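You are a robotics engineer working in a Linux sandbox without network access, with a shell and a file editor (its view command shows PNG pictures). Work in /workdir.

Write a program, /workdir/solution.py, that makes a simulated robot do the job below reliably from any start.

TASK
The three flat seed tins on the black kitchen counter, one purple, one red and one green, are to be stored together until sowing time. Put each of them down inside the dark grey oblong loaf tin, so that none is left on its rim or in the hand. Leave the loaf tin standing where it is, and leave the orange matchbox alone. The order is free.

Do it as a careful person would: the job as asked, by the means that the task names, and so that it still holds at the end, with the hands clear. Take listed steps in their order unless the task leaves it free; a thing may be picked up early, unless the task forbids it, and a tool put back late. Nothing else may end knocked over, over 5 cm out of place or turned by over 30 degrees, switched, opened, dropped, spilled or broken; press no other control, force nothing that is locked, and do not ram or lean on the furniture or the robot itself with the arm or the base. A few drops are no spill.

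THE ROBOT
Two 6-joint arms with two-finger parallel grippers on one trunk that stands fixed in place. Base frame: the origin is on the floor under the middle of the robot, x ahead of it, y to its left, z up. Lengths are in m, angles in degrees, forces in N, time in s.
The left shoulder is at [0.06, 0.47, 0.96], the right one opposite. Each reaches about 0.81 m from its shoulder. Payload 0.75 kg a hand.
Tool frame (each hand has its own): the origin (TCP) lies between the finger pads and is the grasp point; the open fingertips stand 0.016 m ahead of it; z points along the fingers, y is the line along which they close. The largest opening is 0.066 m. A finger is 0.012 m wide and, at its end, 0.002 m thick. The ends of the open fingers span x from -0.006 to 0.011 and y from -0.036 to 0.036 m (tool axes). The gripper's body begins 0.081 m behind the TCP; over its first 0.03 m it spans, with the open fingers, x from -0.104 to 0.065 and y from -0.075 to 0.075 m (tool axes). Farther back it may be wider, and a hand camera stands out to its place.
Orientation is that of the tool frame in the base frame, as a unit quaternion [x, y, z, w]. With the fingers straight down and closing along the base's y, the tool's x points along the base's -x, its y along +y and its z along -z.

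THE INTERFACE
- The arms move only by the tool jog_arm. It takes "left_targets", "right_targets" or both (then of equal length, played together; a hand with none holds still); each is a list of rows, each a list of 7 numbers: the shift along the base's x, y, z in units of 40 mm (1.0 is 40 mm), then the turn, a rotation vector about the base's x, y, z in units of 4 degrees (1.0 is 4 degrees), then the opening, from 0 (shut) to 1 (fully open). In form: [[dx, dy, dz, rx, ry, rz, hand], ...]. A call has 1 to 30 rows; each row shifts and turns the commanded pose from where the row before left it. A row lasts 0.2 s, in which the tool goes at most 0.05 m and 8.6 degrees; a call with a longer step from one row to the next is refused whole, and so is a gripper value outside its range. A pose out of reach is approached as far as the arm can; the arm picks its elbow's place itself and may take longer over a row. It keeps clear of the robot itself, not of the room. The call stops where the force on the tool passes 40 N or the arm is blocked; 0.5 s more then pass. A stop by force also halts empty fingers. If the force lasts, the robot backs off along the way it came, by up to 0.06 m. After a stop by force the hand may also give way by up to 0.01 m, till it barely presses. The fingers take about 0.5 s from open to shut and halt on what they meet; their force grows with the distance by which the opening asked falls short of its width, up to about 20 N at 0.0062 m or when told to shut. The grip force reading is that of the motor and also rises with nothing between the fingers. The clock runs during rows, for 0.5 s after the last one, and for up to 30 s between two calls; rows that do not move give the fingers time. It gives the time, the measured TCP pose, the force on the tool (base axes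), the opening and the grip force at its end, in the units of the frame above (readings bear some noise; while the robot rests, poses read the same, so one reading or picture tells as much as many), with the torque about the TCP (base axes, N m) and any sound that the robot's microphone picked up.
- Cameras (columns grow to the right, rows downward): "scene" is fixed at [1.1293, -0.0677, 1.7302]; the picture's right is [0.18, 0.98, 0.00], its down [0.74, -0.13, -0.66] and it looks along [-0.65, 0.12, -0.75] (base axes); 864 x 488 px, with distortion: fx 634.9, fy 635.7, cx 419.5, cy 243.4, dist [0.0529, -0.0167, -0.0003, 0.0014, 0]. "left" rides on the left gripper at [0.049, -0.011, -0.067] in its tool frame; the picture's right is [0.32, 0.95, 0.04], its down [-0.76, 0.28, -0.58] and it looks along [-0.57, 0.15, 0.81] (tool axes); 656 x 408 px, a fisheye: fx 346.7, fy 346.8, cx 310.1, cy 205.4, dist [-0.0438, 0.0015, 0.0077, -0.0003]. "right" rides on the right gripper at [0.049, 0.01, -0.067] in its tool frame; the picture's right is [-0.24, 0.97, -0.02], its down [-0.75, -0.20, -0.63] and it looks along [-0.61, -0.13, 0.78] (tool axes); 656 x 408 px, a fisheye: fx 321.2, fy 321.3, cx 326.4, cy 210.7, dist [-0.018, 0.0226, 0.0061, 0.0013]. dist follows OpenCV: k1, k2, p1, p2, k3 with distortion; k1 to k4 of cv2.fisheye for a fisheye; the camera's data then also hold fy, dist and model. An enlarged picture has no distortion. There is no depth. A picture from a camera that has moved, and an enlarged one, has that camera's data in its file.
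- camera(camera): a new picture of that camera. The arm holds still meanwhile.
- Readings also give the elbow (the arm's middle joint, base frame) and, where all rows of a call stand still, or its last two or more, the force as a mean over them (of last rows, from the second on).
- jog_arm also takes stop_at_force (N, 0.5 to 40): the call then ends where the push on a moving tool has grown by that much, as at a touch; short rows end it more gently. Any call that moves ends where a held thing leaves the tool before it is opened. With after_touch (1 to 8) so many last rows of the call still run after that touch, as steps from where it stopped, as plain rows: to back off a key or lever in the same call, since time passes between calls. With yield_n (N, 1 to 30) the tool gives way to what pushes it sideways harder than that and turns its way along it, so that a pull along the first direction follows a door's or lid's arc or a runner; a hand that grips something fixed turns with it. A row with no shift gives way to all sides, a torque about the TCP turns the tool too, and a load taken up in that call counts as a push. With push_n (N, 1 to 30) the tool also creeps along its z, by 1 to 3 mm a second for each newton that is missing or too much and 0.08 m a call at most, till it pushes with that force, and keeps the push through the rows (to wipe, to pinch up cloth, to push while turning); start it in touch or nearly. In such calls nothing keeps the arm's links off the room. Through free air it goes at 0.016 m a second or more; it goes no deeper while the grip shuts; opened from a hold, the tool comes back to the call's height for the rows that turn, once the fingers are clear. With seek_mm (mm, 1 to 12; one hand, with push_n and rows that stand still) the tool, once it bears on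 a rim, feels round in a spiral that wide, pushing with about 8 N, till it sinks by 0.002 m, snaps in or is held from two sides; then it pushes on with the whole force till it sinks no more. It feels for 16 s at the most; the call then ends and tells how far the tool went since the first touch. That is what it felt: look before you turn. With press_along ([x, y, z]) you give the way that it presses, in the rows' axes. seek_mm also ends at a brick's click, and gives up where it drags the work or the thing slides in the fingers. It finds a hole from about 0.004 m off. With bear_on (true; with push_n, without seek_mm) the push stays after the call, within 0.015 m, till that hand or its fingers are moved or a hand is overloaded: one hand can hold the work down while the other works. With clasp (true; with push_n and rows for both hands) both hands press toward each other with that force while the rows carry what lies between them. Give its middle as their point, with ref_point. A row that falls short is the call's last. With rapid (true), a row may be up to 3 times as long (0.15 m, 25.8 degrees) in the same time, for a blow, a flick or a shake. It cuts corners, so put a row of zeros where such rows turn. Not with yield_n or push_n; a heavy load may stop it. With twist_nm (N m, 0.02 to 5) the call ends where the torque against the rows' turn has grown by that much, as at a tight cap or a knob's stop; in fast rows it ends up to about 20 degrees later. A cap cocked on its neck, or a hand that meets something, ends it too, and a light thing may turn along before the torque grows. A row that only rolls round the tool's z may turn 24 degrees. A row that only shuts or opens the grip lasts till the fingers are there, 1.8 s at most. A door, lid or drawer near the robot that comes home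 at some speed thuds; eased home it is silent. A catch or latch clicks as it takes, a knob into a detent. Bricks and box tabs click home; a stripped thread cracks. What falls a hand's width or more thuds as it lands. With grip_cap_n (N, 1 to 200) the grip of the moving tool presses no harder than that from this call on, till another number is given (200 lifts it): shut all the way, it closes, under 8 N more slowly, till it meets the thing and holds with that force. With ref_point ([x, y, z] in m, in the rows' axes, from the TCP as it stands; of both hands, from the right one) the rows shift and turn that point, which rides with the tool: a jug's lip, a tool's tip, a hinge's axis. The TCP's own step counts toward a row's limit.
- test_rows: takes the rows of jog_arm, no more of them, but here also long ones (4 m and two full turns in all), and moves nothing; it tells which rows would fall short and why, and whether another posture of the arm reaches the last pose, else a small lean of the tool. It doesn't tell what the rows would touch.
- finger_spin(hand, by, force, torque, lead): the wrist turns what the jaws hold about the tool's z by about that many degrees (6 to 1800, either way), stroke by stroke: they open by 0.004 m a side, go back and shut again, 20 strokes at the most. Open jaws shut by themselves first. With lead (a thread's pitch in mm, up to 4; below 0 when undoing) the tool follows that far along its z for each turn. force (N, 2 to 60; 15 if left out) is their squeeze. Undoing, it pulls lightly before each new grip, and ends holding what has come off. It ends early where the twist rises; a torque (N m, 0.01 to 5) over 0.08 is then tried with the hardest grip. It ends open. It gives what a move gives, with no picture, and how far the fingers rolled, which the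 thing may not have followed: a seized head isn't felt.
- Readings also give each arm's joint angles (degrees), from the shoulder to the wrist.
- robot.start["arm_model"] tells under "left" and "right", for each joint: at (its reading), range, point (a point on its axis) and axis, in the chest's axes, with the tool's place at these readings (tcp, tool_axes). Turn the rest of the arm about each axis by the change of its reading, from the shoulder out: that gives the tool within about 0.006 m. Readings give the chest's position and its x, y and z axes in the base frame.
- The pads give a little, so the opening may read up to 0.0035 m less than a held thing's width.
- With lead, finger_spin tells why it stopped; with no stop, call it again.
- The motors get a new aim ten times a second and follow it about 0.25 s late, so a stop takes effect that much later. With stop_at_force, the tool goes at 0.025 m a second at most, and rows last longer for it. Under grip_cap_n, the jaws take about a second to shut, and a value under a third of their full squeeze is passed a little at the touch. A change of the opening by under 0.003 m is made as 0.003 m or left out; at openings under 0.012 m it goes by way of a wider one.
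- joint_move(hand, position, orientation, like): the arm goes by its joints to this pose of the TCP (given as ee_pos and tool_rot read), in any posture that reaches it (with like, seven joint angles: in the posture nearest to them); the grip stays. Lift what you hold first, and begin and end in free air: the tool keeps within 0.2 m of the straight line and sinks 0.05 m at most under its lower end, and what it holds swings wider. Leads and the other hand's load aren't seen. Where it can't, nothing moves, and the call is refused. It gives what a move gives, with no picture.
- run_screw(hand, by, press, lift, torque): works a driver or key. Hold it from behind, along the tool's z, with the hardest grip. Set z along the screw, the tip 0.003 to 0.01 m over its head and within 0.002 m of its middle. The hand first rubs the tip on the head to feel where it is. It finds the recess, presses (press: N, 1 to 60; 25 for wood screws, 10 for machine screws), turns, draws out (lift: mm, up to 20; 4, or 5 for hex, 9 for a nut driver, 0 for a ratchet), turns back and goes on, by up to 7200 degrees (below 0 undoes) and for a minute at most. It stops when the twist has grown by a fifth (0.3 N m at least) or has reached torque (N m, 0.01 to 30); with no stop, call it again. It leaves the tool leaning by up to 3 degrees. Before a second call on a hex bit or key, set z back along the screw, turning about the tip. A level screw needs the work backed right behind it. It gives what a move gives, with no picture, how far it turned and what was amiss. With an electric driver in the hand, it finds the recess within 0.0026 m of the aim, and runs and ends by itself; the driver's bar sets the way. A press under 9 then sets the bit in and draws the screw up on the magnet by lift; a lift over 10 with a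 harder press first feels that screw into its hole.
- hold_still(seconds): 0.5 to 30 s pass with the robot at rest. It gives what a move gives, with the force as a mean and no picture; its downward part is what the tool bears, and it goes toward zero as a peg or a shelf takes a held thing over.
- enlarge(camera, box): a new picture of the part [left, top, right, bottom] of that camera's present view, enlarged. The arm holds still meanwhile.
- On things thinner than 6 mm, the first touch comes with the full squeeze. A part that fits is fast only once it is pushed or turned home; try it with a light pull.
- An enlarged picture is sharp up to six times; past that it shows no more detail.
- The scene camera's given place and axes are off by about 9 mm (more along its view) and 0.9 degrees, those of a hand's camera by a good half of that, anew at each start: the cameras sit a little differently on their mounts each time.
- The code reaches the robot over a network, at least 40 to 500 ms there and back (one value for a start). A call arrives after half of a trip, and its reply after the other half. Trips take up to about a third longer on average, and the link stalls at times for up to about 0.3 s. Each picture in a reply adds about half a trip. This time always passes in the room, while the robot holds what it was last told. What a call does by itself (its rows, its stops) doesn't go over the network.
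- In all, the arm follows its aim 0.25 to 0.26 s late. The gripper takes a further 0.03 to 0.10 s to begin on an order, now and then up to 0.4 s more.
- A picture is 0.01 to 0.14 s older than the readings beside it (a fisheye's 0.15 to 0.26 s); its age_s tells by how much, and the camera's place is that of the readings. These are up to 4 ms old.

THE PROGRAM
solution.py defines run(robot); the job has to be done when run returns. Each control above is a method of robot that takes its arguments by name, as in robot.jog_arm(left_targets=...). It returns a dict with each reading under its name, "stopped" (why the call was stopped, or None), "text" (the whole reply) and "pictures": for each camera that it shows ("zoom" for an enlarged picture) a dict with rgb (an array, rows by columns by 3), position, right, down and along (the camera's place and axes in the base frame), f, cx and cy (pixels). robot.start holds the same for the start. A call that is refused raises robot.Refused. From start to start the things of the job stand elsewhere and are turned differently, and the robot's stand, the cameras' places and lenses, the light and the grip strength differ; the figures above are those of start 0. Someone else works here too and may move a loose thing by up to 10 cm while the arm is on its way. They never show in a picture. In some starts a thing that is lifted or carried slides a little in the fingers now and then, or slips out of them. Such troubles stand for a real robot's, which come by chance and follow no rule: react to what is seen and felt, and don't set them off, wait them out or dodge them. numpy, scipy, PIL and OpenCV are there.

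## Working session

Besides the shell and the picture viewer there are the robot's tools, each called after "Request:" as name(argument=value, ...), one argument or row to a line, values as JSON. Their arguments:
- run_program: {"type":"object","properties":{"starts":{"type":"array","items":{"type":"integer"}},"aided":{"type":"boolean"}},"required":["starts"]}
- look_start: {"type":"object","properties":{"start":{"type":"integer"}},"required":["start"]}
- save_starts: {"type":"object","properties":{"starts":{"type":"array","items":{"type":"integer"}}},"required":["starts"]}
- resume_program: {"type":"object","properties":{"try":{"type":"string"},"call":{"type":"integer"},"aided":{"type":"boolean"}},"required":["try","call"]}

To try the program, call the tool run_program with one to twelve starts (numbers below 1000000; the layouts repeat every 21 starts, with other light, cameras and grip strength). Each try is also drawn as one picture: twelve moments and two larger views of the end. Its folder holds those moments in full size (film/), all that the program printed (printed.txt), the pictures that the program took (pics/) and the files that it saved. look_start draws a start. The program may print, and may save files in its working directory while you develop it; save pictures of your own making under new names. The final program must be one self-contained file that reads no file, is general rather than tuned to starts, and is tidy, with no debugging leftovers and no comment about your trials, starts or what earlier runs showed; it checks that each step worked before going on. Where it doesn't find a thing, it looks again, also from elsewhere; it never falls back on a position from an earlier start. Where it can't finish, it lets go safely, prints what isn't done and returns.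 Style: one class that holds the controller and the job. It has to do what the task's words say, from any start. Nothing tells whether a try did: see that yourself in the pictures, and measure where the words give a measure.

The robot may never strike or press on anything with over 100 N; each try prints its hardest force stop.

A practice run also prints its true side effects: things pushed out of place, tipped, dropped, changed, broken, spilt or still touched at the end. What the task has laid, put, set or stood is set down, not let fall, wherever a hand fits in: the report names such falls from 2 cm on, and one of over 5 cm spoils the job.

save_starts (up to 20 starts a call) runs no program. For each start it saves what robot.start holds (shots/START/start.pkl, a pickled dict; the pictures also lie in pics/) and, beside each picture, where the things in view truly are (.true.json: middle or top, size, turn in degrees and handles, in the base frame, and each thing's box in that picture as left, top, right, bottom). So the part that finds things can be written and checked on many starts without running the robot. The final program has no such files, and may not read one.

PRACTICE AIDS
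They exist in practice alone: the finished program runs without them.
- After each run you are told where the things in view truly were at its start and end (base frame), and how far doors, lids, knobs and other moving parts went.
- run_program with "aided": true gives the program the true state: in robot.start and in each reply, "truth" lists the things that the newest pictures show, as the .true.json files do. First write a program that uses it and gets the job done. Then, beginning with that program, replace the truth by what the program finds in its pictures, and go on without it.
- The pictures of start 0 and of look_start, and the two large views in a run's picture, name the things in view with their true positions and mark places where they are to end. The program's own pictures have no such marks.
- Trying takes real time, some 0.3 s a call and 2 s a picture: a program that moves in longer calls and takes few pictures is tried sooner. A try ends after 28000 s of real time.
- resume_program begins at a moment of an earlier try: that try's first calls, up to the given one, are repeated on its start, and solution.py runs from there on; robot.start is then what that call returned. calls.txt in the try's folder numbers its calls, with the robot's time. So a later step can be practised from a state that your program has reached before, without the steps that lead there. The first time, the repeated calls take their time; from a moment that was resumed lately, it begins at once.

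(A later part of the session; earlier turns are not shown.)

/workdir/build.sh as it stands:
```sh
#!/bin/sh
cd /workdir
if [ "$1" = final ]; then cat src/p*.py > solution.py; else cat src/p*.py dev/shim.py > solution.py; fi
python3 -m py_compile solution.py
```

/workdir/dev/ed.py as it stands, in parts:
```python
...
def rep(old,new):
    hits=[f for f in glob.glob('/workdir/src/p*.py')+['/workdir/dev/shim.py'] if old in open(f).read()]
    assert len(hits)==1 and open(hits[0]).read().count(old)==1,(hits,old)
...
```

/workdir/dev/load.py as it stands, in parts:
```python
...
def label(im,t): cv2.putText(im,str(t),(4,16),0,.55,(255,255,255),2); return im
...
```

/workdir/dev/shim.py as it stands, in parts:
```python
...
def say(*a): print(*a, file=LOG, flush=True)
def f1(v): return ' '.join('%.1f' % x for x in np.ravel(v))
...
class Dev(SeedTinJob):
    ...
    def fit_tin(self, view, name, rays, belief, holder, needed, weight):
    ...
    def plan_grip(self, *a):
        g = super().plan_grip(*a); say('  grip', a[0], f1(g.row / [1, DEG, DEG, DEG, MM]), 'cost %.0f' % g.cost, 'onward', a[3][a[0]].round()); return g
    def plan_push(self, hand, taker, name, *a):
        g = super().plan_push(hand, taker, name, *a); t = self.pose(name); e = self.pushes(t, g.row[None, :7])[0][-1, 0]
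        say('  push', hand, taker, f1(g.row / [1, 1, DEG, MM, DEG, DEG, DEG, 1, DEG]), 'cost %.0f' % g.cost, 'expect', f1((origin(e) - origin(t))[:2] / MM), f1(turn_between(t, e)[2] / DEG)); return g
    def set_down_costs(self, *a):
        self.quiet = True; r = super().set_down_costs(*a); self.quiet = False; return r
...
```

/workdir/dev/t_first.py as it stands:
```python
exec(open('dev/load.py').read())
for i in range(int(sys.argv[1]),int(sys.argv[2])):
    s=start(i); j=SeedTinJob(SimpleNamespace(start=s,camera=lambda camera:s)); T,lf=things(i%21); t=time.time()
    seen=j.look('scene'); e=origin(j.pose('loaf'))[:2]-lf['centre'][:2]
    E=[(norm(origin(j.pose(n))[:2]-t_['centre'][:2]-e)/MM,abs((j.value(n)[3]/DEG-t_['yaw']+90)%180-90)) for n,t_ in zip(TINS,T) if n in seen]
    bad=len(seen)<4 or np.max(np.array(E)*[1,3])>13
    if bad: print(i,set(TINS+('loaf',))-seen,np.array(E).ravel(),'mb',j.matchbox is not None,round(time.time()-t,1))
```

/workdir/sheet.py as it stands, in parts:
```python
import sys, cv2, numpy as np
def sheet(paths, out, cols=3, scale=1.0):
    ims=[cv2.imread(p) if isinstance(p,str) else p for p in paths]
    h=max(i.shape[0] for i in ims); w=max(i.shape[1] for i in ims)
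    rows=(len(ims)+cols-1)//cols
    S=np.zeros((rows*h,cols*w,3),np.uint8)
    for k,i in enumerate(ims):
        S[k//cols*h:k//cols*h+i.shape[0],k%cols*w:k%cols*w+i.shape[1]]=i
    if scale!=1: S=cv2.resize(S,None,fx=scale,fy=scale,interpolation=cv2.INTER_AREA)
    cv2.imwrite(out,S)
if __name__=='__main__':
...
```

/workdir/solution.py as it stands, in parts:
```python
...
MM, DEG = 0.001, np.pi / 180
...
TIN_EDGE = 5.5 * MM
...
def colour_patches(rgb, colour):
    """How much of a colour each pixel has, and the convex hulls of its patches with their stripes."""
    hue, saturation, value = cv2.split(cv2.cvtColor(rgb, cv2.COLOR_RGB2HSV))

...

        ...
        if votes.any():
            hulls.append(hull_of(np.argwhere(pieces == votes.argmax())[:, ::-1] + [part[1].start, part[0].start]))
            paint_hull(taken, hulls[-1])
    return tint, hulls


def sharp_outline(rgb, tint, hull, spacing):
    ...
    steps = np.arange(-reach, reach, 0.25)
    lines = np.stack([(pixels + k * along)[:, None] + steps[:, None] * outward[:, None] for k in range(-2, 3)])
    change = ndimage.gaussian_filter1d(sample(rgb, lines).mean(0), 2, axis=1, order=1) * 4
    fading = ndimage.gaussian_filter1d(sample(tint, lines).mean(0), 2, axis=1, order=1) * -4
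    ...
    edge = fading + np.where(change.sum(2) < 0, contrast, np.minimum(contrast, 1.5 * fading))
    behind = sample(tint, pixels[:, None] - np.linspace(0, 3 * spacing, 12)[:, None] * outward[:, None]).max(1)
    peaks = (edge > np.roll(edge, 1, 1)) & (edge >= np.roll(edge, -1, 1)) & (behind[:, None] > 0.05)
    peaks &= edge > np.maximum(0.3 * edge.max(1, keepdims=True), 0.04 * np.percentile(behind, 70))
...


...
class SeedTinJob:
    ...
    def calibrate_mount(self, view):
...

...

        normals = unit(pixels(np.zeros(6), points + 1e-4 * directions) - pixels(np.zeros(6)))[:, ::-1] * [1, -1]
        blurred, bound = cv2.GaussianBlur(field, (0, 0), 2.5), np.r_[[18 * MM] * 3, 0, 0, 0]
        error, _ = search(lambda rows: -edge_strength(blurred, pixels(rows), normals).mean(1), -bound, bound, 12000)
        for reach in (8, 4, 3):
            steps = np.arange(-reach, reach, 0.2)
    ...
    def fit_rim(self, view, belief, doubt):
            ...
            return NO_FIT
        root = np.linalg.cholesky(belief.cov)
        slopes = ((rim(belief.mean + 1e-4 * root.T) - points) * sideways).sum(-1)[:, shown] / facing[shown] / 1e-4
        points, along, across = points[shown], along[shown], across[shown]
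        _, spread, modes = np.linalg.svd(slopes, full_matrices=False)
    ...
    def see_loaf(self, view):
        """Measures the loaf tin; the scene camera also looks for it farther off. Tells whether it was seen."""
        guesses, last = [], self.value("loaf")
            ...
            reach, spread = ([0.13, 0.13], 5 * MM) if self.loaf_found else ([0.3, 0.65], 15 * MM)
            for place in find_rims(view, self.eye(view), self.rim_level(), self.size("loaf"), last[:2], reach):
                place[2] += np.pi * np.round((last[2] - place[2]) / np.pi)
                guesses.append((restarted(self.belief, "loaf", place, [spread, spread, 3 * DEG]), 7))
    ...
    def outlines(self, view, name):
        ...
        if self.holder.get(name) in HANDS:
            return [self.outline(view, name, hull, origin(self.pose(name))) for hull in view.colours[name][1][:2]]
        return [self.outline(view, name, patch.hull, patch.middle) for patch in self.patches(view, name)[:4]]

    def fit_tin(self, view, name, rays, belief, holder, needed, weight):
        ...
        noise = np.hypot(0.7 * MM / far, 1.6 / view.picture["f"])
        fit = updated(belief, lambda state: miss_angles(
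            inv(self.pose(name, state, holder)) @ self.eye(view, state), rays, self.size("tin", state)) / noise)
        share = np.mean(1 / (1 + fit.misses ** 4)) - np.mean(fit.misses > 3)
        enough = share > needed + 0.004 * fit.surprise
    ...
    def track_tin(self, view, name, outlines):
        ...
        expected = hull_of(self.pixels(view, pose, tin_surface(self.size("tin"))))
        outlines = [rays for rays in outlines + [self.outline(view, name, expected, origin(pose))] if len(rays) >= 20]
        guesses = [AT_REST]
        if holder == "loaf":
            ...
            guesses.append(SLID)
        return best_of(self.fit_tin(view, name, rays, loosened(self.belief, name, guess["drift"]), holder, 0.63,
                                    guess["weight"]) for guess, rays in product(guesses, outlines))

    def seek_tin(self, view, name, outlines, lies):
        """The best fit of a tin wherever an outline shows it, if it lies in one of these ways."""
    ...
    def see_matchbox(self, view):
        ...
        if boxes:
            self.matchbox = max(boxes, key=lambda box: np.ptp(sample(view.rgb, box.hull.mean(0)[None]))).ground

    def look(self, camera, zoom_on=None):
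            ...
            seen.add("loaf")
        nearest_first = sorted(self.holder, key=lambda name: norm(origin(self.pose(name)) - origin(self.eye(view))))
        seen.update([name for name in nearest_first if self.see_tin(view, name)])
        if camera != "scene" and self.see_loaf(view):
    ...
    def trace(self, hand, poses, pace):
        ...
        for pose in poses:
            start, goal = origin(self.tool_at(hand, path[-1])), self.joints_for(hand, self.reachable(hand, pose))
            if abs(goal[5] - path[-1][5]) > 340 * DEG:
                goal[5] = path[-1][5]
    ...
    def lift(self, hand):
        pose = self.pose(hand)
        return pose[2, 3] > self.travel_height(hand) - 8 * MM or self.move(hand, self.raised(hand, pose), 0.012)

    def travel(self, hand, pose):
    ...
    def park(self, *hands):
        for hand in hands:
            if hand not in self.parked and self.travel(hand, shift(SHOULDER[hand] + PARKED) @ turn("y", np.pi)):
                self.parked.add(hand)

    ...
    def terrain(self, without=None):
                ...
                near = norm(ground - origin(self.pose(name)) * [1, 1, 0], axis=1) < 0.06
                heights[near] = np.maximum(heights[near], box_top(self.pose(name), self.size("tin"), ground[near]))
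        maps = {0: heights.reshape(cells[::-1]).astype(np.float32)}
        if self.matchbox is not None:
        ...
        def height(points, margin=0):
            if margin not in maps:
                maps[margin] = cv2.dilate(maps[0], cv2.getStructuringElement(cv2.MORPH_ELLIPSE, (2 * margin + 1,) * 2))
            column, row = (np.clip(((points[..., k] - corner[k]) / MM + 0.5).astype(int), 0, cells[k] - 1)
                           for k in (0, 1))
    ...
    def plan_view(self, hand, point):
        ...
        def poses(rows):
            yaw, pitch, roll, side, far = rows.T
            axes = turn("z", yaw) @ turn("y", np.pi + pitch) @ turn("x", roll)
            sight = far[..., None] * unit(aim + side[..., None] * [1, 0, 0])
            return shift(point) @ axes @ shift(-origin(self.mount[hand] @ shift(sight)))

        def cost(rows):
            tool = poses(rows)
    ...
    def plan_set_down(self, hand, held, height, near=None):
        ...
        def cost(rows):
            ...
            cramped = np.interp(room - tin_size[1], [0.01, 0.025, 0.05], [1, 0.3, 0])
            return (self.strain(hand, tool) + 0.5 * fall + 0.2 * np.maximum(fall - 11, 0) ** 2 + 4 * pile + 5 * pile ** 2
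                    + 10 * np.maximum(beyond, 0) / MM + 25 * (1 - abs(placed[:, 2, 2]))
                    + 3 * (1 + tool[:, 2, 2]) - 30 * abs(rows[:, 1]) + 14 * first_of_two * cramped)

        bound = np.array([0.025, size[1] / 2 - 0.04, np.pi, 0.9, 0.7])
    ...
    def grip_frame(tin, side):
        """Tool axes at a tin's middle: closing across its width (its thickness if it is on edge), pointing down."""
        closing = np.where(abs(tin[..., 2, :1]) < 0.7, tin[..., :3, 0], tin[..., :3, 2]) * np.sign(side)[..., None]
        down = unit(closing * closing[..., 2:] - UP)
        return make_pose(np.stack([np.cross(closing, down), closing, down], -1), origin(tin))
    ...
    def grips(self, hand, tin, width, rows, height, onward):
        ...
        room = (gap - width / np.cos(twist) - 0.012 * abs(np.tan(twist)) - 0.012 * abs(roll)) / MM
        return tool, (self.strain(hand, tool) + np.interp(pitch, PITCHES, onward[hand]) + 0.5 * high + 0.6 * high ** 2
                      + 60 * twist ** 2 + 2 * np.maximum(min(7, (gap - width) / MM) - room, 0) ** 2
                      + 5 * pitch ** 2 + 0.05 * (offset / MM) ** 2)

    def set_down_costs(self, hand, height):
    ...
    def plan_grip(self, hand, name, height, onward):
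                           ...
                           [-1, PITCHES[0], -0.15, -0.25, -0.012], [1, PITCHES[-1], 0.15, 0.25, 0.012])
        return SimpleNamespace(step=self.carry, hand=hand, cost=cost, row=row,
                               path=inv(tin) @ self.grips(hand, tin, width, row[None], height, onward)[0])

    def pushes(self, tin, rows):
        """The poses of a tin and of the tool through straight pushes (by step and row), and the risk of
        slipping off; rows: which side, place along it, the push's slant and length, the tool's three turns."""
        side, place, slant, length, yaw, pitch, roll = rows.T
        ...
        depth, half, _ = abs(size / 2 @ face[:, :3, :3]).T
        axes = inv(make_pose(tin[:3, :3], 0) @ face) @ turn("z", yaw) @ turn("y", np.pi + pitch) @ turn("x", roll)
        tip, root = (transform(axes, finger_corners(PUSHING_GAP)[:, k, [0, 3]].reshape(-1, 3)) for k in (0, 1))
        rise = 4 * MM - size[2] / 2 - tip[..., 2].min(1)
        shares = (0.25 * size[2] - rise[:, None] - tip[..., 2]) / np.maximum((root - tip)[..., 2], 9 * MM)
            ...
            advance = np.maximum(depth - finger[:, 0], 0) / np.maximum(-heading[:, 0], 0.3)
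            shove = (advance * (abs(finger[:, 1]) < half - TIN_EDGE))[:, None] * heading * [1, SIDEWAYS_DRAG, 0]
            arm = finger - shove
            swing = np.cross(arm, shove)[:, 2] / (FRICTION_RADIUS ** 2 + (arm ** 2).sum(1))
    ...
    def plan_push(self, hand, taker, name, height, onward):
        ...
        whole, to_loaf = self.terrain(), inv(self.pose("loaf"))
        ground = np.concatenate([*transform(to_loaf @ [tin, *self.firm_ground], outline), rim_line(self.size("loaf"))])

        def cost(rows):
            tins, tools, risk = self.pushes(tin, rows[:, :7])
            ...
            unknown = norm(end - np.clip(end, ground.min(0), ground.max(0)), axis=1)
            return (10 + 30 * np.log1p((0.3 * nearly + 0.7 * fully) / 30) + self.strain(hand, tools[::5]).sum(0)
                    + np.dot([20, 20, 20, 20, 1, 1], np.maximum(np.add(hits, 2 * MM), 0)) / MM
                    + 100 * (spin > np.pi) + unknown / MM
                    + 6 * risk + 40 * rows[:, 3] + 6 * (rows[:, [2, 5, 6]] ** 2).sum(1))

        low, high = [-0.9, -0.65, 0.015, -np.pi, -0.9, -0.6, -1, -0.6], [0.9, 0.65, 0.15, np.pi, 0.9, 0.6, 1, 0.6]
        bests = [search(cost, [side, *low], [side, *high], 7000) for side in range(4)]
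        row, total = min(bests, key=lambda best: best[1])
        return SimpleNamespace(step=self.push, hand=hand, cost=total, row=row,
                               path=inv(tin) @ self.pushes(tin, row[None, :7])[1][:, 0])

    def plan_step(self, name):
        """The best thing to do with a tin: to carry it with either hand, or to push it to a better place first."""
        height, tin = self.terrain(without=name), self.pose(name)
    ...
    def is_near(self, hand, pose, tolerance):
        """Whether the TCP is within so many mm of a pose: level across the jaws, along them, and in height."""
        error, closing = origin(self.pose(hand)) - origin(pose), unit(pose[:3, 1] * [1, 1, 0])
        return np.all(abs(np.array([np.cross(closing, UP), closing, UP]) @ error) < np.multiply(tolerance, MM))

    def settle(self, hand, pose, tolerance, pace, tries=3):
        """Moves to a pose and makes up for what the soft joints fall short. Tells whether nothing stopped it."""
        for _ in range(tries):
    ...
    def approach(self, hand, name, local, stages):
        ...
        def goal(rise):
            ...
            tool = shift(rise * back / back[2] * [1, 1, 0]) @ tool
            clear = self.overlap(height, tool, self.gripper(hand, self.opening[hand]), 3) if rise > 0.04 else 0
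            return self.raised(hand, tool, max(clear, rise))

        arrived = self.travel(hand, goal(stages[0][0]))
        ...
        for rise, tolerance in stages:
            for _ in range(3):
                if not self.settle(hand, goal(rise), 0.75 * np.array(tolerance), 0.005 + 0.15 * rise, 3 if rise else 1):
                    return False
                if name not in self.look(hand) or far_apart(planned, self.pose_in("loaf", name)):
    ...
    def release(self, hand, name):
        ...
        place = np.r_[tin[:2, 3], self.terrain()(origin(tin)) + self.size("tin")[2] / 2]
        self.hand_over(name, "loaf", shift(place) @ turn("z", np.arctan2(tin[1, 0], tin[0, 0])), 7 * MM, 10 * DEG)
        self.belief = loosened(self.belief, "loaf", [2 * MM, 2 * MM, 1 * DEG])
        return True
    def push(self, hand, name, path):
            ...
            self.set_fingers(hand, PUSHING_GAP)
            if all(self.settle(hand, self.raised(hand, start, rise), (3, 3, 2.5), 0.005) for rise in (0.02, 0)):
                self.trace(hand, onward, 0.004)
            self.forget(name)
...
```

```bash
cd /workdir && python3 - <<'E'
exec(open('/workdir/dev/ed.py').read())
rep('''            hulls.append(hull_of(np.argwhere(pieces == votes.argmax())[:, ::-1] + [part[1].start, part[0].start]))
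''','''            members = np.argwhere(pieces == votes.argmax()) + [part[0].start, part[1].start]
            hulls.append(hull_of(members[:, ::-1]))
''')
rep('''    """How much of a colour each pixel has, and the convex hulls of its patches with their stripes."""''',
'''    """How much of a colour each pixel has, and the convex hulls of its patches. A patch takes in the
    white stripes or the brown band of a tin, but no brown that runs on into the room."""''')
rep('''    lines = np.stack([(pixels + k * along)[:, None] + steps[:, None] * outward[:, None] for k in range(-2, 3)])
''','''    across = pixels[:, None] + steps[:, None] * outward[:, None]
    lines = np.stack([across + k * along[:, None] for k in range(-2, 3)])
''')
rep('''    behind = sample(tint, pixels[:, None] - np.linspace(0, 3 * spacing, 12)[:, None] * outward[:, None]).max(1)
''','''    inward = np.linspace(0, -3 * spacing, 12)[:, None] * outward[:, None]
    behind = sample(tint, pixels[:, None] + inward).max(1)
''')
rep('''        normals = unit(pixels(np.zeros(6), points + 1e-4 * directions) - pixels(np.zeros(6)))[:, ::-1] * [1, -1]
''','''        along = unit(pixels(np.zeros(6), points + 1e-4 * directions) - pixels(np.zeros(6)))
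        normals = along[:, ::-1] * [1, -1]
''')
rep('''normals).mean(1), -bound, bound, 12000)''','''normals).mean(1),
                          -bound, bound, 12000)''')
rep('''        root = np.linalg.cholesky(belief.cov)
        slopes = ((rim(belief.mean + 1e-4 * root.T) - points) * sideways).sum(-1)[:, shown] / facing[shown] / 1e-4
''','''        shifts = (rim(belief.mean + 1e-4 * np.linalg.cholesky(belief.cov).T) - points) / 1e-4
        slopes = (shifts * sideways).sum(-1)[:, shown] / facing[shown]
''')
rep('''"""Measures the loaf tin; the scene camera also looks for it farther off. Tells whether it was seen."""''','''"""Measures the loaf tin; the scene camera also seeks it farther off. Tells whether it was seen."""''')
rep('''            for place in find_rims(view, self.eye(view), self.rim_level(), self.size("loaf"), last[:2], reach):
''','''            places = find_rims(view, self.eye(view), self.rim_level(), self.size("loaf"), last[:2], reach)
            for place in places:
''')
rep('''            return [self.outline(view, name, hull, origin(self.pose(name))) for hull in view.colours[name][1][:2]]
''','''            hulls = view.colours[name][1][:2]
            return [self.outline(view, name, hull, origin(self.pose(name))) for hull in hulls]
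''')
rep('''        fit = updated(belief, lambda state: miss_angles(
            inv(self.pose(name, state, holder)) @ self.eye(view, state), rays, self.size("tin", state)) / noise)
''','''
        def residuals(state):
            eye = inv(self.pose(name, state, holder)) @ self.eye(view, state)
            return miss_angles(eye, rays, self.size("tin", state)) / noise

        fit = updated(belief, residuals)
''')
rep('''        outlines = [rays for rays in outlines + [self.outline(view, name, expected, origin(pose))] if len(rays) >= 20]
''','''        outlines = outlines + [self.outline(view, name, expected, origin(pose))]
''')
rep('''        return best_of(self.fit_tin(view, name, rays, loosened(self.belief, name, guess["drift"]), holder, 0.63,
                                    guess["weight"]) for guess, rays in product(guesses, outlines))
''','''        return best_of(self.fit_tin(view, name, rays, loosened(self.belief, name, guess["drift"]),
                                    holder, 0.63, guess["weight"])
                       for guess, rays in product(guesses, outlines) if len(rays) >= 20)
''')
rep('''            self.matchbox = max(boxes, key=lambda box: np.ptp(sample(view.rgb, box.hull.mean(0)[None]))).ground
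''','''            vividness = [np.ptp(sample(view.rgb, box.hull.mean(0)[None])) for box in boxes]
            self.matchbox = boxes[np.argmax(vividness)].ground
''')
rep('''        nearest_first = sorted(self.holder, key=lambda name: norm(origin(self.pose(name)) - origin(self.eye(view))))
''','''        lens = origin(self.eye(view))
        nearest_first = sorted(self.holder, key=lambda name: norm(origin(self.pose(name)) - lens))
''')
rep('''            start, goal = origin(self.tool_at(hand, path[-1])), self.joints_for(hand, self.reachable(hand, pose))
''','''            start = origin(self.tool_at(hand, path[-1]))
            goal = self.joints_for(hand, self.reachable(hand, pose))
''')
rep('''        pose = self.pose(hand)
        return pose[2, 3] > self.travel_height(hand) - 8 * MM or self.move(hand, self.raised(hand, pose), 0.012)
''','''        """Goes straight up to the travelling height. Tells whether it is there."""
        pose = self.pose(hand)
        high_enough = pose[2, 3] > self.travel_height(hand) - 8 * MM
        return high_enough or self.move(hand, self.raised(hand, pose), 0.012)
''')
rep('''            if hand not in self.parked and self.travel(hand, shift(SHOULDER[hand] + PARKED) @ turn("y", np.pi)):
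''','''            away = shift(SHOULDER[hand] + PARKED) @ turn("y", np.pi)
            if hand not in self.parked and self.travel(hand, away):
''')
rep('''                heights[near] = np.maximum(heights[near], box_top(self.pose(name), self.size("tin"), ground[near]))
''','''                top = box_top(self.pose(name), self.size("tin"), ground[near])
                heights[near] = np.maximum(heights[near], top)
''')
rep('''                maps[margin] = cv2.dilate(maps[0], cv2.getStructuringElement(cv2.MORPH_ELLIPSE, (2 * margin + 1,) * 2))
''','''                disc = cv2.getStructuringElement(cv2.MORPH_ELLIPSE, (2 * margin + 1,) * 2)
                maps[margin] = cv2.dilate(maps[0], disc)
''')
rep('''            return (self.strain(hand, tool) + 0.5 * fall + 0.2 * np.maximum(fall - 11, 0) ** 2 + 4 * pile + 5 * pile ** 2
                    + 10 * np.maximum(beyond, 0) / MM + 25 * (1 - abs(placed[:, 2, 2]))
                    + 3 * (1 + tool[:, 2, 2]) - 30 * abs(rows[:, 1]) + 14 * first_of_two * cramped)
''','''            tilt, lean = 1 - abs(placed[:, 2, 2]), 1 + tool[:, 2, 2]
            return (self.strain(hand, tool) + 0.5 * fall + 0.2 * np.maximum(fall - 11, 0) ** 2
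                    + 4 * pile + 5 * pile ** 2 + 10 * np.maximum(beyond, 0) / MM + 25 * tilt + 3 * lean
                    - 30 * abs(rows[:, 1]) + 14 * first_of_two * cramped)
''')
rep('''        """Tool axes at a tin's middle: closing across its width (its thickness if it is on edge), pointing down."""
        closing = np.where(abs(tin[..., 2, :1]) < 0.7, tin[..., :3, 0], tin[..., :3, 2]) * np.sign(side)[..., None]
''','''        """Tool axes at a tin's middle, pointing down and closing across its width (thickness if on edge)."""
        closing = np.where(abs(tin[..., 2, :1]) < 0.7, tin[..., :3, 0], tin[..., :3, 2])
        closing = closing * np.sign(side)[..., None]
''')
rep('''        return tool, (self.strain(hand, tool) + np.interp(pitch, PITCHES, onward[hand]) + 0.5 * high + 0.6 * high ** 2
                      + 60 * twist ** 2 + 2 * np.maximum(min(7, (gap - width) / MM) - room, 0) ** 2
                      + 5 * pitch ** 2 + 0.05 * (offset / MM) ** 2)
''','''        tight = np.maximum(min(7, (gap - width) / MM) - room, 0)
        return tool, (self.strain(hand, tool) + np.interp(pitch, PITCHES, onward[hand])
                      + 0.5 * high + 0.6 * high ** 2 + 60 * twist ** 2 + 2 * tight ** 2
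                      + 5 * pitch ** 2 + 0.05 * (offset / MM) ** 2)
''')
rep('''        """The poses of a tin and of the tool through straight pushes (by step and row), and the risk of
        slipping off; rows: which side, place along it, the push's slant and length, the tool's three turns."""''',
'''        """The poses of a tin and of the tool through straight pushes (by step and row), and the risk of
        slipping off; rows: which side, place along it, the push's slant and length, the tool's turns."""''')
rep('''        axes = inv(make_pose(tin[:3, :3], 0) @ face) @ turn("z", yaw) @ turn("y", np.pi + pitch) @ turn("x", roll)
        tip, root = (transform(axes, finger_corners(PUSHING_GAP)[:, k, [0, 3]].reshape(-1, 3)) for k in (0, 1))
''','''        axes = turn("z", yaw) @ turn("y", np.pi + pitch) @ turn("x", roll)
        axes = inv(make_pose(tin[:3, :3], 0) @ face) @ axes
        outer = finger_corners(PUSHING_GAP)[:, :, [0, 3]]
        tip, root = (transform(axes, outer[:, k].reshape(-1, 3)) for k in (0, 1))
''')
rep('''            shove = (advance * (abs(finger[:, 1]) < half - TIN_EDGE))[:, None] * heading * [1, SIDEWAYS_DRAG, 0]
''','''            touching = abs(finger[:, 1]) < half - TIN_EDGE
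            shove = (advance * touching)[:, None] * heading * [1, SIDEWAYS_DRAG, 0]
''')
rep('''        ground = np.concatenate([*transform(to_loaf @ [tin, *self.firm_ground], outline), rim_line(self.size("loaf"))])
''','''        ground = np.concatenate([*transform(to_loaf @ [tin, *self.firm_ground], outline),
                                 rim_line(self.size("loaf"))])
''')
rep('''            return (10 + 30 * np.log1p((0.3 * nearly + 0.7 * fully) / 30) + self.strain(hand, tools[::5]).sum(0)
                    + np.dot([20, 20, 20, 20, 1, 1], np.maximum(np.add(hits, 2 * MM), 0)) / MM
                    + 100 * (spin > np.pi) + unknown / MM
''','''            return (10 + 30 * np.log1p((0.3 * nearly + 0.7 * fully) / 30)
                    + np.dot([20, 20, 20, 20, 1, 1], np.maximum(np.add(hits, 2 * MM), 0)) / MM
                    + self.strain(hand, tools[::5]).sum(0) + 100 * (spin > np.pi) + unknown / MM
''')
rep('''        low, high = [-0.9, -0.65, 0.015, -np.pi, -0.9, -0.6, -1, -0.6], [0.9, 0.65, 0.15, np.pi, 0.9, 0.6, 1, 0.6]
''','''        low = [-0.9, -0.65, 0.015, -np.pi, -0.9, -0.6, -1, -0.6]
        high = [0.9, 0.65, 0.15, np.pi, 0.9, 0.6, 1, 0.6]
''')
rep('''"""The best thing to do with a tin: to carry it with either hand, or to push it to a better place first."""''','''"""The best thing to do with a tin: carry it with either hand, or first push it to a better place."""''')
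rep('''        """Whether the TCP is within so many mm of a pose: level across the jaws, along them, and in height."""
        error, closing = origin(self.pose(hand)) - origin(pose), unit(pose[:3, 1] * [1, 1, 0])
        return np.all(abs(np.array([np.cross(closing, UP), closing, UP]) @ error) < np.multiply(tolerance, MM))
''','''        """Whether the TCP is within so many mm of a pose: across the jaws' line, along it, and in height."""
        error, closing = origin(self.pose(hand)) - origin(pose), unit(pose[:3, 1] * [1, 1, 0])
        return np.all(abs(np.array([np.cross(closing, UP), closing, UP]) @ error) / MM < tolerance)
''')
rep('''"""Moves to a pose and makes up for what the soft joints fall short. Tells whether nothing stopped it."""''','''"""Moves to a pose, making up for what the joints fall short. Tells whether nothing stopped it."""''')
rep('''            clear = self.overlap(height, tool, self.gripper(hand, self.opening[hand]), 3) if rise > 0.04 else 0
            return self.raised(hand, tool, max(clear, rise))
''','''            if rise > 0.04:
                rise = max(rise, self.overlap(height, tool, self.gripper(hand, self.opening[hand]), 3))
            return self.raised(hand, tool, rise)
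''')
rep('''            for _ in range(3):
                if not self.settle(hand, goal(rise), 0.75 * np.array(tolerance), 0.005 + 0.15 * rise, 3 if rise else 1):
''','''            pace, tries = 0.005 + 0.15 * rise, 3 if rise else 1
            for _ in range(3):
                if not self.settle(hand, goal(rise), 0.75 * np.array(tolerance), pace, tries):
''')
rep('''        self.hand_over(name, "loaf", shift(place) @ turn("z", np.arctan2(tin[1, 0], tin[0, 0])), 7 * MM, 10 * DEG)
''','''        lying = shift(place) @ turn("z", np.arctan2(tin[1, 0], tin[0, 0]))
        self.hand_over(name, "loaf", lying, 7 * MM, 10 * DEG)
''')
rep('''            if all(self.settle(hand, self.raised(hand, start, rise), (3, 3, 2.5), 0.005) for rise in (0.02, 0)):
''','''            descent = [self.raised(hand, start, rise) for rise in (0.02, 0)]
            if all(self.settle(hand, pose, (3, 3, 2.5), 0.005) for pose in descent):
''')
rep('''hand=hand, cost=cost, row=row,
''','''hand=hand, cost=cost,
''')
rep('''hand=hand, cost=total, row=row,
''','''hand=hand, cost=total,
''')
s=open('dev/shim.py').read()
s=s.replace("say('  grip', a[0], f1(g.row / [1, DEG, DEG, DEG, MM]), 'cost","say('  grip', a[0], 'z', f1(g.path[0][:3, 2] * 100), 'at', f1(origin(g.path[0]) / MM), 'cost")
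a=s.index("        g = super().plan_push("); b=s.index("    def set_down_costs")
s=s[:a]+"        g = super().plan_push(hand, taker, name, *a); p = origin(self.pose(name) @ g.path); say('  push', hand, taker, 'cost %.0f' % g.cost, 'way', f1((p[-1] - p[1]) / MM)); return g\n"+s[b:]
open('dev/shim.py','w').write(s)
E
./build.sh final && wc -l solution.py && awk 'length>110{print FNR": "$0}' solution.py; grep -n -i "start\b\|trial\|truth\|debug" solution.py | grep "#\|\"\"\""; python3 dev/t_first.py 0 6
```

```text
1470 solution.py
5 {'purple'} [7.3 0.1 4.2 0.4] mb True 2.4
```

Request:
run_program(
  starts=[100,101,102,103,104,105,106,107,108,109,110,111],
  aided=false,
)

```text
start 100: the program ran to its end; ended at 234 s after 148 calls; force stops 0; side effects: none; picture: runs/029_start100/film.png
truly, at the start (base frame, m): seed tin middle [0.345, -0.377, 0.909], turned -120.0 degrees; loaf tin top [0.551, -0.246, 0.904], turned -16.0 degrees; seed tin middle [0.567, -0.411, 0.909], turned -21.0 degrees; seed tin middle [0.534, -0.048, 0.909], turned 71.0 degrees; loaf tin middle [0.551, -0.246, 0.935], turned -16.0 degrees
truly, at the end (base frame, m): seed tin middle [0.599, -0.261, 0.913], turned 164.0 degrees; loaf tin top [0.551, -0.246, 0.904], turned -16.0 degrees; seed tin middle [0.502, -0.231, 0.913], turned -18.0 degrees; seed tin middle [0.61, -0.263, 0.932], turned 73.0 degrees
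truly, parts that move: peninsula second drawer slides from 0 (shut) to 410 (open) mm: 0 at the start, 0 to 0 on the way, 0 at the end
The purple tin slipped from the fingers.
The red tin slipped from the fingers.
Done: all three seed tins lie inside the loaf tin.

start 101: the program ran to its end; ended at 396 s after 199 calls; force stops 2, the hardest at 40 N; side effects: none; picture: runs/029_start101/film.png
truly, at the start (base frame, m): seed tin middle [0.424, -0.182, 0.928], turned 49.0 degrees; loaf tin top [0.512, 0.06, 0.923], turned 177.0 degrees; seed tin middle [0.544, -0.065, 0.928], turned 69.0 degrees; seed tin middle [0.48, 0.207, 0.928], turned -86.0 degrees; loaf tin middle [0.512, 0.06, 0.952], turned 177.0 degrees
truly, at the end (base frame, m): seed tin middle [0.466, 0.057, 0.95], turned 168.0 degrees; loaf tin top [0.512, 0.059, 0.923], turned 177.0 degrees; seed tin middle [0.475, 0.062, 0.932], turned 169.0 degrees; seed tin middle [0.573, 0.056, 0.932], turned -175.0 degrees
The green tin slipped from the fingers.
The purple tin slipped from the fingers.
The purple tin slipped from the fingers.
The purple tin slipped from the fingers.
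Done: all three seed tins lie inside the loaf tin.

start 102: the program ran to its end; ended at 174 s after 111 calls; force stops 2, the hardest at 40 N; side effects: none; picture: runs/029_start102/film.png
truly, at the start (base frame, m): seed tin middle [0.434, -0.124, 0.924], turned -50.0 degrees; loaf tin top [0.602, 0.013, 0.919], turned 177.0 degrees; seed tin middle [0.591, -0.156, 0.924], turned -28.0 degrees; seed tin middle [0.499, 0.155, 0.924], turned -177.0 degrees; loaf tin middle [0.602, 0.013, 0.949], turned 177.0 degrees
truly, at the end (base frame, m): seed tin middle [0.567, 0.011, 0.944], turned -24.0 degrees; loaf tin top [0.602, 0.013, 0.919], turned 177.0 degrees; seed tin middle [0.547, 0.018, 0.961], turned -55.0 degrees; seed tin middle [0.564, 0.017, 0.928], turned -171.0 degrees
Done: all three seed tins lie inside the loaf tin.

start 103: the program ran to its end; ended at 188 s after 105 calls; force stops 0; side effects: none; picture: runs/029_start103/film.png
truly, at the start (base frame, m): seed tin middle [0.365, -0.327, 0.924], turned 100.0 degrees; loaf tin top [0.475, -0.1, 0.918], turned -170.0 degrees; seed tin middle [0.531, -0.267, 0.924], turned 174.0 degrees; seed tin middle [0.436, 0.079, 0.924], turned -97.0 degrees; loaf tin middle [0.475, -0.1, 0.948], turned -170.0 degrees; mug middle [0.667, 0.526, 0.958], turned 128.0 degrees
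truly, at the end (base frame, m): seed tin middle [0.529, -0.089, 0.928], turned 4.0 degrees; loaf tin top [0.475, -0.1, 0.918], turned -170.0 degrees; seed tin middle [0.424, -0.111, 0.928], turned -170.0 degrees; seed tin middle [0.426, -0.116, 0.947], turned -168.0 degrees
Done: all three seed tins lie inside the loaf tin.

start 104: the program ran to its end; ended at 168 s after 103 calls; force stops 0; side effects: none; picture: runs/029_start104/film.png
truly, at the start (base frame, m): seed tin middle [0.412, -0.388, 0.917], turned 28.0 degrees; loaf tin top [0.544, -0.241, 0.911], turned 174.0 degrees; seed tin middle [0.635, -0.393, 0.917], turned 124.0 degrees; seed tin middle [0.559, -0.094, 0.917], turned 15.0 degrees; loaf tin middle [0.544, -0.241, 0.943], turned 174.0 degrees
truly, at the end (base frame, m): seed tin middle [0.595, -0.246, 0.921], turned 174.0 degrees; loaf tin top [0.544, -0.241, 0.911], turned 174.0 degrees; seed tin middle [0.498, -0.236, 0.921], turned -7.0 degrees; seed tin middle [0.503, -0.232, 0.94], turned -6.0 degrees
truly, parts that move: peninsula second drawer slides from 0 (shut) to 410 (open) mm: 0 at the start, 0 to 0 on the way, 0 at the end
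Done: all three seed tins lie inside the loaf tin.

start 105: the program ran to its end; ended at 248 s after 129 calls; force stops 0; side effects: none; picture: runs/029_start105/film.png
truly, at the start (base frame, m): seed tin middle [0.451, -0.245, 0.915], turned 68.0 degrees; loaf tin top [0.619, -0.074, 0.911], turned 168.0 degrees; seed tin middle [0.66, -0.239, 0.915], turned -21.0 degrees; seed tin middle [0.575, 0.086, 0.915], turned -63.0 degrees; loaf tin middle [0.619, -0.074, 0.944], turned 168.0 degrees
truly, at the end (base frame, m): seed tin middle [0.652, -0.081, 0.92], turned -24.0 degrees; loaf tin top [0.62, -0.076, 0.911], turned 169.0 degrees; seed tin middle [0.568, -0.058, 0.92], turned -10.0 degrees; seed tin middle [0.565, -0.065, 0.937], turned -13.0 degrees
truly, parts that move: peninsula second drawer slides from 0 (shut) to 410 (open) mm: 0 at the start, 0 to 0 on the way, 0 at the end
Done: all three seed tins lie inside the loaf tin.

start 106: the program ran to its end; ended at 197 s after 121 calls; force stops 0; side effects: none; picture: runs/029_start106/film.png
truly, at the start (base frame, m): seed tin middle [0.478, -0.467, 0.928], turned -36.0 degrees; loaf tin top [0.548, -0.286, 0.924], turned 174.0 degrees; seed tin middle [0.591, -0.438, 0.928], turned -166.0 degrees; seed tin middle [0.558, -0.139, 0.928], turned -85.0 degrees; loaf tin middle [0.548, -0.286, 0.957], turned 174.0 degrees
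truly, at the end (base frame, m): seed tin middle [0.603, -0.289, 0.933], turned -19.0 degrees; loaf tin top [0.548, -0.286, 0.924], turned 174.0 degrees; seed tin middle [0.489, -0.279, 0.933], turned 174.0 degrees; seed tin middle [0.477, -0.276, 0.95], turned 18.0 degrees; loaf tin middle [0.548, -0.286, 0.957], turned 174.0 degrees
truly, parts that move: peninsula second drawer slides from 0 (shut) to 410 (open) mm: 30.7 at the start, 30.7 to 30.7 on the way, 30.7 at the end
The green tin slipped from the fingers.
Done: all three seed tins lie inside the loaf tin.

start 107: the program ran to its end; ended at 197 s after 108 calls; force stops 0; side effects: none; picture: runs/029_start107/film.png
truly, at the start (base frame, m): seed tin middle [0.361, -0.132, 0.923], turned 48.0 degrees; loaf tin top [0.463, 0.005, 0.919], turned -174.0 degrees; seed tin middle [0.526, -0.106, 0.923], turned -170.0 degrees; seed tin middle [0.376, 0.125, 0.923], turned 3.0 degrees; loaf tin middle [0.463, 0.005, 0.95], turned -174.0 degrees; matchbox middle [0.596, 0.17, 0.928], turned 96.0 degrees
truly, at the end (base frame, m): seed tin middle [0.41, -0.001, 0.927], turned 8.0 degrees; loaf tin top [0.461, 0.004, 0.919], turned -174.0 degrees; seed tin middle [0.403, 0.0, 0.945], turned -167.0 degrees; seed tin middle [0.514, 0.003, 0.927], turned 9.0 degrees
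truly, parts that move: peninsula second drawer slides from 0 (shut) to 410 (open) mm: 0 at the start, 0 to 0 on the way, 0 at the end
Done: all three seed tins lie inside the loaf tin.

start 108: the program ran to its end; ended at 193 s after 119 calls; force stops 4, the hardest at 40 N; side effects: none; picture: runs/029_start108/film.png
truly, at the start (base frame, m): seed tin middle [0.517, -0.314, 0.911], turned 103.0 degrees; loaf tin top [0.577, -0.063, 0.906], turned -177.0 degrees; seed tin middle [0.632, -0.205, 0.911], turned 138.0 degrees; seed tin middle [0.55, 0.083, 0.911], turned -160.0 degrees; loaf tin middle [0.577, -0.063, 0.937], turned -177.0 degrees; mug middle [0.652, 0.449, 0.945], turned 142.0 degrees
truly, at the end (base frame, m): seed tin middle [0.638, -0.062, 0.915], turned 171.0 degrees; loaf tin top [0.577, -0.063, 0.906], turned -177.0 degrees; seed tin middle [0.525, -0.062, 0.915], turned -177.0 degrees; seed tin middle [0.541, -0.062, 0.933], turned -161.0 degrees
truly, parts that move: peninsula top drawer slides from 0 (shut) to 410 (open) mm: 79 at the start, 79 to 79 on the way, 79 at the end
Done: all three seed tins lie inside the loaf tin.

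start 109: the program ran to its end; ended at 304 s after 148 calls; force stops 2, the hardest at 40 N; side effects: none; picture: runs/029_start109/film.png
truly, at the start (base frame, m): seed tin middle [0.398, -0.108, 0.914], turned -179.0 degrees; loaf tin top [0.598, 0.004, 0.909], turned 177.0 degrees; seed tin middle [0.618, -0.105, 0.914], turned -97.0 degrees; seed tin middle [0.486, 0.177, 0.914], turned 77.0 degrees; loaf tin middle [0.598, 0.004, 0.941], turned 177.0 degrees
truly, at the end (base frame, m): seed tin middle [0.569, 0.008, 0.932], turned 178.0 degrees; loaf tin top [0.598, 0.004, 0.909], turned 177.0 degrees; seed tin middle [0.52, 0.007, 0.929], turned -2.0 degrees; seed tin middle [0.616, 0.003, 0.919], turned 10.0 degrees
Done: all three seed tins lie inside the loaf tin.

start 110: the program ran to its end; ended at 252 s after 122 calls; force stops 0; side effects: none; picture: runs/029_start110/film.png
truly, at the start (base frame, m): seed tin middle [0.435, -0.168, 0.926], turned 158.0 degrees; loaf tin top [0.568, -0.029, 0.92], turned -178.0 degrees; seed tin middle [0.61, -0.156, 0.926], turned -141.0 degrees; seed tin middle [0.509, 0.106, 0.926], turned 141.0 degrees; loaf tin middle [0.568, -0.029, 0.949], turned -178.0 degrees
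truly, at the end (base frame, m): seed tin middle [0.611, -0.032, 0.929], turned 169.0 degrees; loaf tin top [0.568, -0.029, 0.92], turned -178.0 degrees; seed tin middle [0.515, -0.028, 0.929], turned -180.0 degrees; seed tin middle [0.511, -0.039, 0.949], turned -178.0 degrees
truly, parts that move: peninsula top drawer slides from 0 (shut) to 410 (open) mm: 74.3 at the start, 74.3 to 74.3 on the way, 74.3 at the end
Done: all three seed tins lie inside the loaf tin.

start 111: the program ran to its end; ended at 250 s after 128 calls; force stops 0; side effects: none; picture: runs/029_start111/film.png
truly, at the start (base frame, m): seed tin middle [0.45, -0.133, 0.926], turned -89.0 degrees; loaf tin top [0.58, -0.017, 0.92], turned 176.0 degrees; seed tin middle [0.575, -0.156, 0.926], turned -149.0 degrees; seed tin middle [0.522, 0.106, 0.926], turned -101.0 degrees; loaf tin middle [0.58, -0.017, 0.949], turned 176.0 degrees
truly, at the end (base frame, m): seed tin middle [0.638, -0.021, 0.929], turned -21.0 degrees; loaf tin top [0.58, -0.017, 0.92], turned 176.0 degrees; seed tin middle [0.537, -0.012, 0.929], turned 172.0 degrees; seed tin middle [0.542, -0.017, 0.948], turned -166.0 degrees
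truly, parts that move: peninsula second drawer slides from 0 (shut) to 410 (open) mm: 0 at the start, 0 to 0 on the way, 0 at the end
Done: all three seed tins lie inside the loaf tin.
```

```bash
cd /workdir && ls runs/029_start101 runs/029_start101/film; ls runs/029_start101/pics | wc -l; cut -c1-160 runs/029_start101/calls.txt | sed -n 1,6p; cat > dev/ends.py <<'E'
exec(open('dev/load.py').read())
ims=[]
for d in sorted(sum([glob.glob(g) for g in sys.argv[1:]],[])):
    im=cv2.imread(d+'/film.png'); h,w=im.shape[:2]; ims.append(label(cv2.resize(im[h*3//5:,:w//2],(640,400)),d.split('start')[1]))
sheet(ims,'pics/a.png',3,1)
E
python3 dev/ends.py 'runs/029*'
```

```text
runs/029_start101:
calls.txt
film
film.png
pics
printed.txt
solution.py

runs/029_start101/film:
00_0s.png
01_18s.png
02_40s.png
03_75s.png
04_102s.png
05_125s.png
06_148s.png
07_181s.png
08_235s.png
09_299s.png
10_340s.png
11_396s.png
142
1 4.3 s jog_arm
2 5.3 s joint_move
3 9.5 s jog_arm
4 10.6 s joint_move
5 10.8 s camera
6 18.0 s jog_arm
```

View /workdir/pics/a.png

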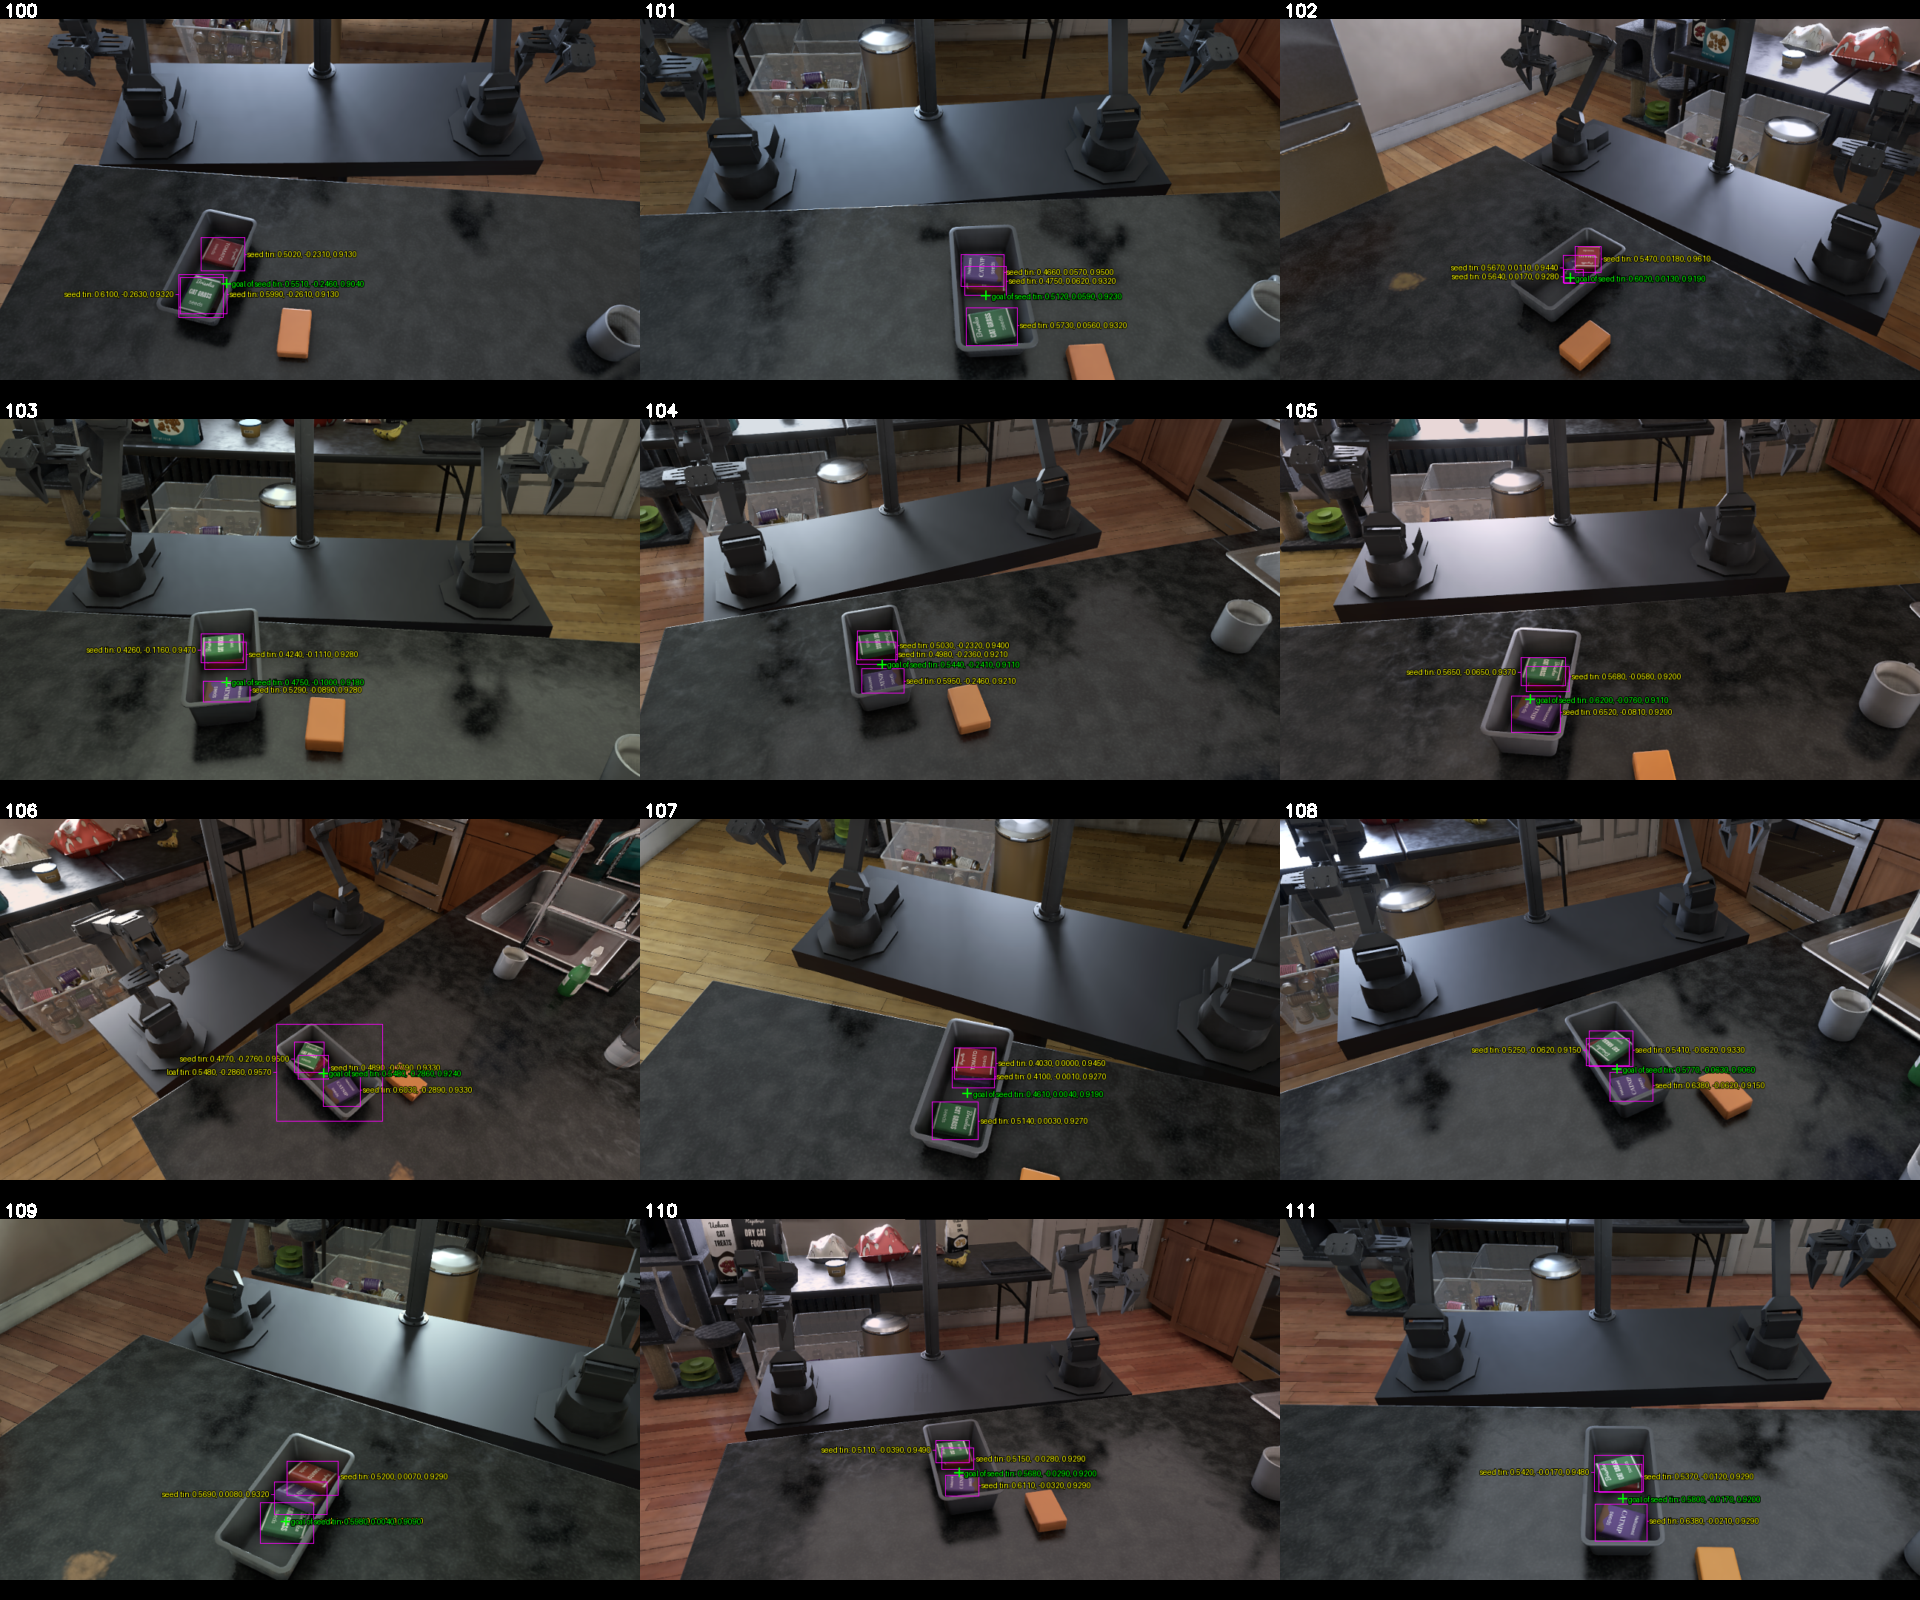

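```bash
cd /workdir && grep -v "s jog_arm$\|s joint_move$\|s camera$\|s enlarge$" runs/029_start101/calls.txt | cut -c1-170; ls runs/029_start101/pics | grep png | tr '\n' ' '
```

```text
000_left.png 000_right.png 000_scene.png 007_scene.png 011_left.png 017_scene.png 019_left.png 021_left.png 024_left.png 031_scene.png 034_left.png 038_scene.png 040_left.png 042_left.png 045_left.png 049_left.png 050_zoom.png 057_left.png 058_zoom.png 061_left.png 062_zoom.png 071_left.png 072_scene.png 079_right.png 082_scene.png 084_right.png 086_right.png 089_right.png 095_scene.png 098_right.png 103_scene.png 105_right.png 107_right.png 109_right.png 116_scene.png 119_right.png 122_scene.png 124_right.png 127_right.png 129_right.png 136_scene.png 139_right.png 143_scene.png 145_right.png 152_scene.png 155_right.png 158_scene.png 160_right.png 162_right.png 164_right.png 167_right.png 168_zoom.png 174_right.png 175_zoom.png 177_right.png 178_zoom.png 188_right.png 189_scene.png 192_right.png 197_scene.png 199_right.png 201_right.png 203_right.png 206_right.png 207_zoom.png 212_right.png 213_zoom.png 215_right.png 216_zoom.png 226_right.png 229_scene.png 
```

```bash
cd /workdir && python3 - <<'E'
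exec(open('dev/load.py').read())
sheet([label(cv2.resize(cv2.imread(f'runs/029_start101/pics/{n}.png'),(500,311)),n) for n in '024_left 089_right 109_right 129_right 203_right 136_scene'.split()],'pics/a.png',3,1)
E
```

```text
(no output)
```

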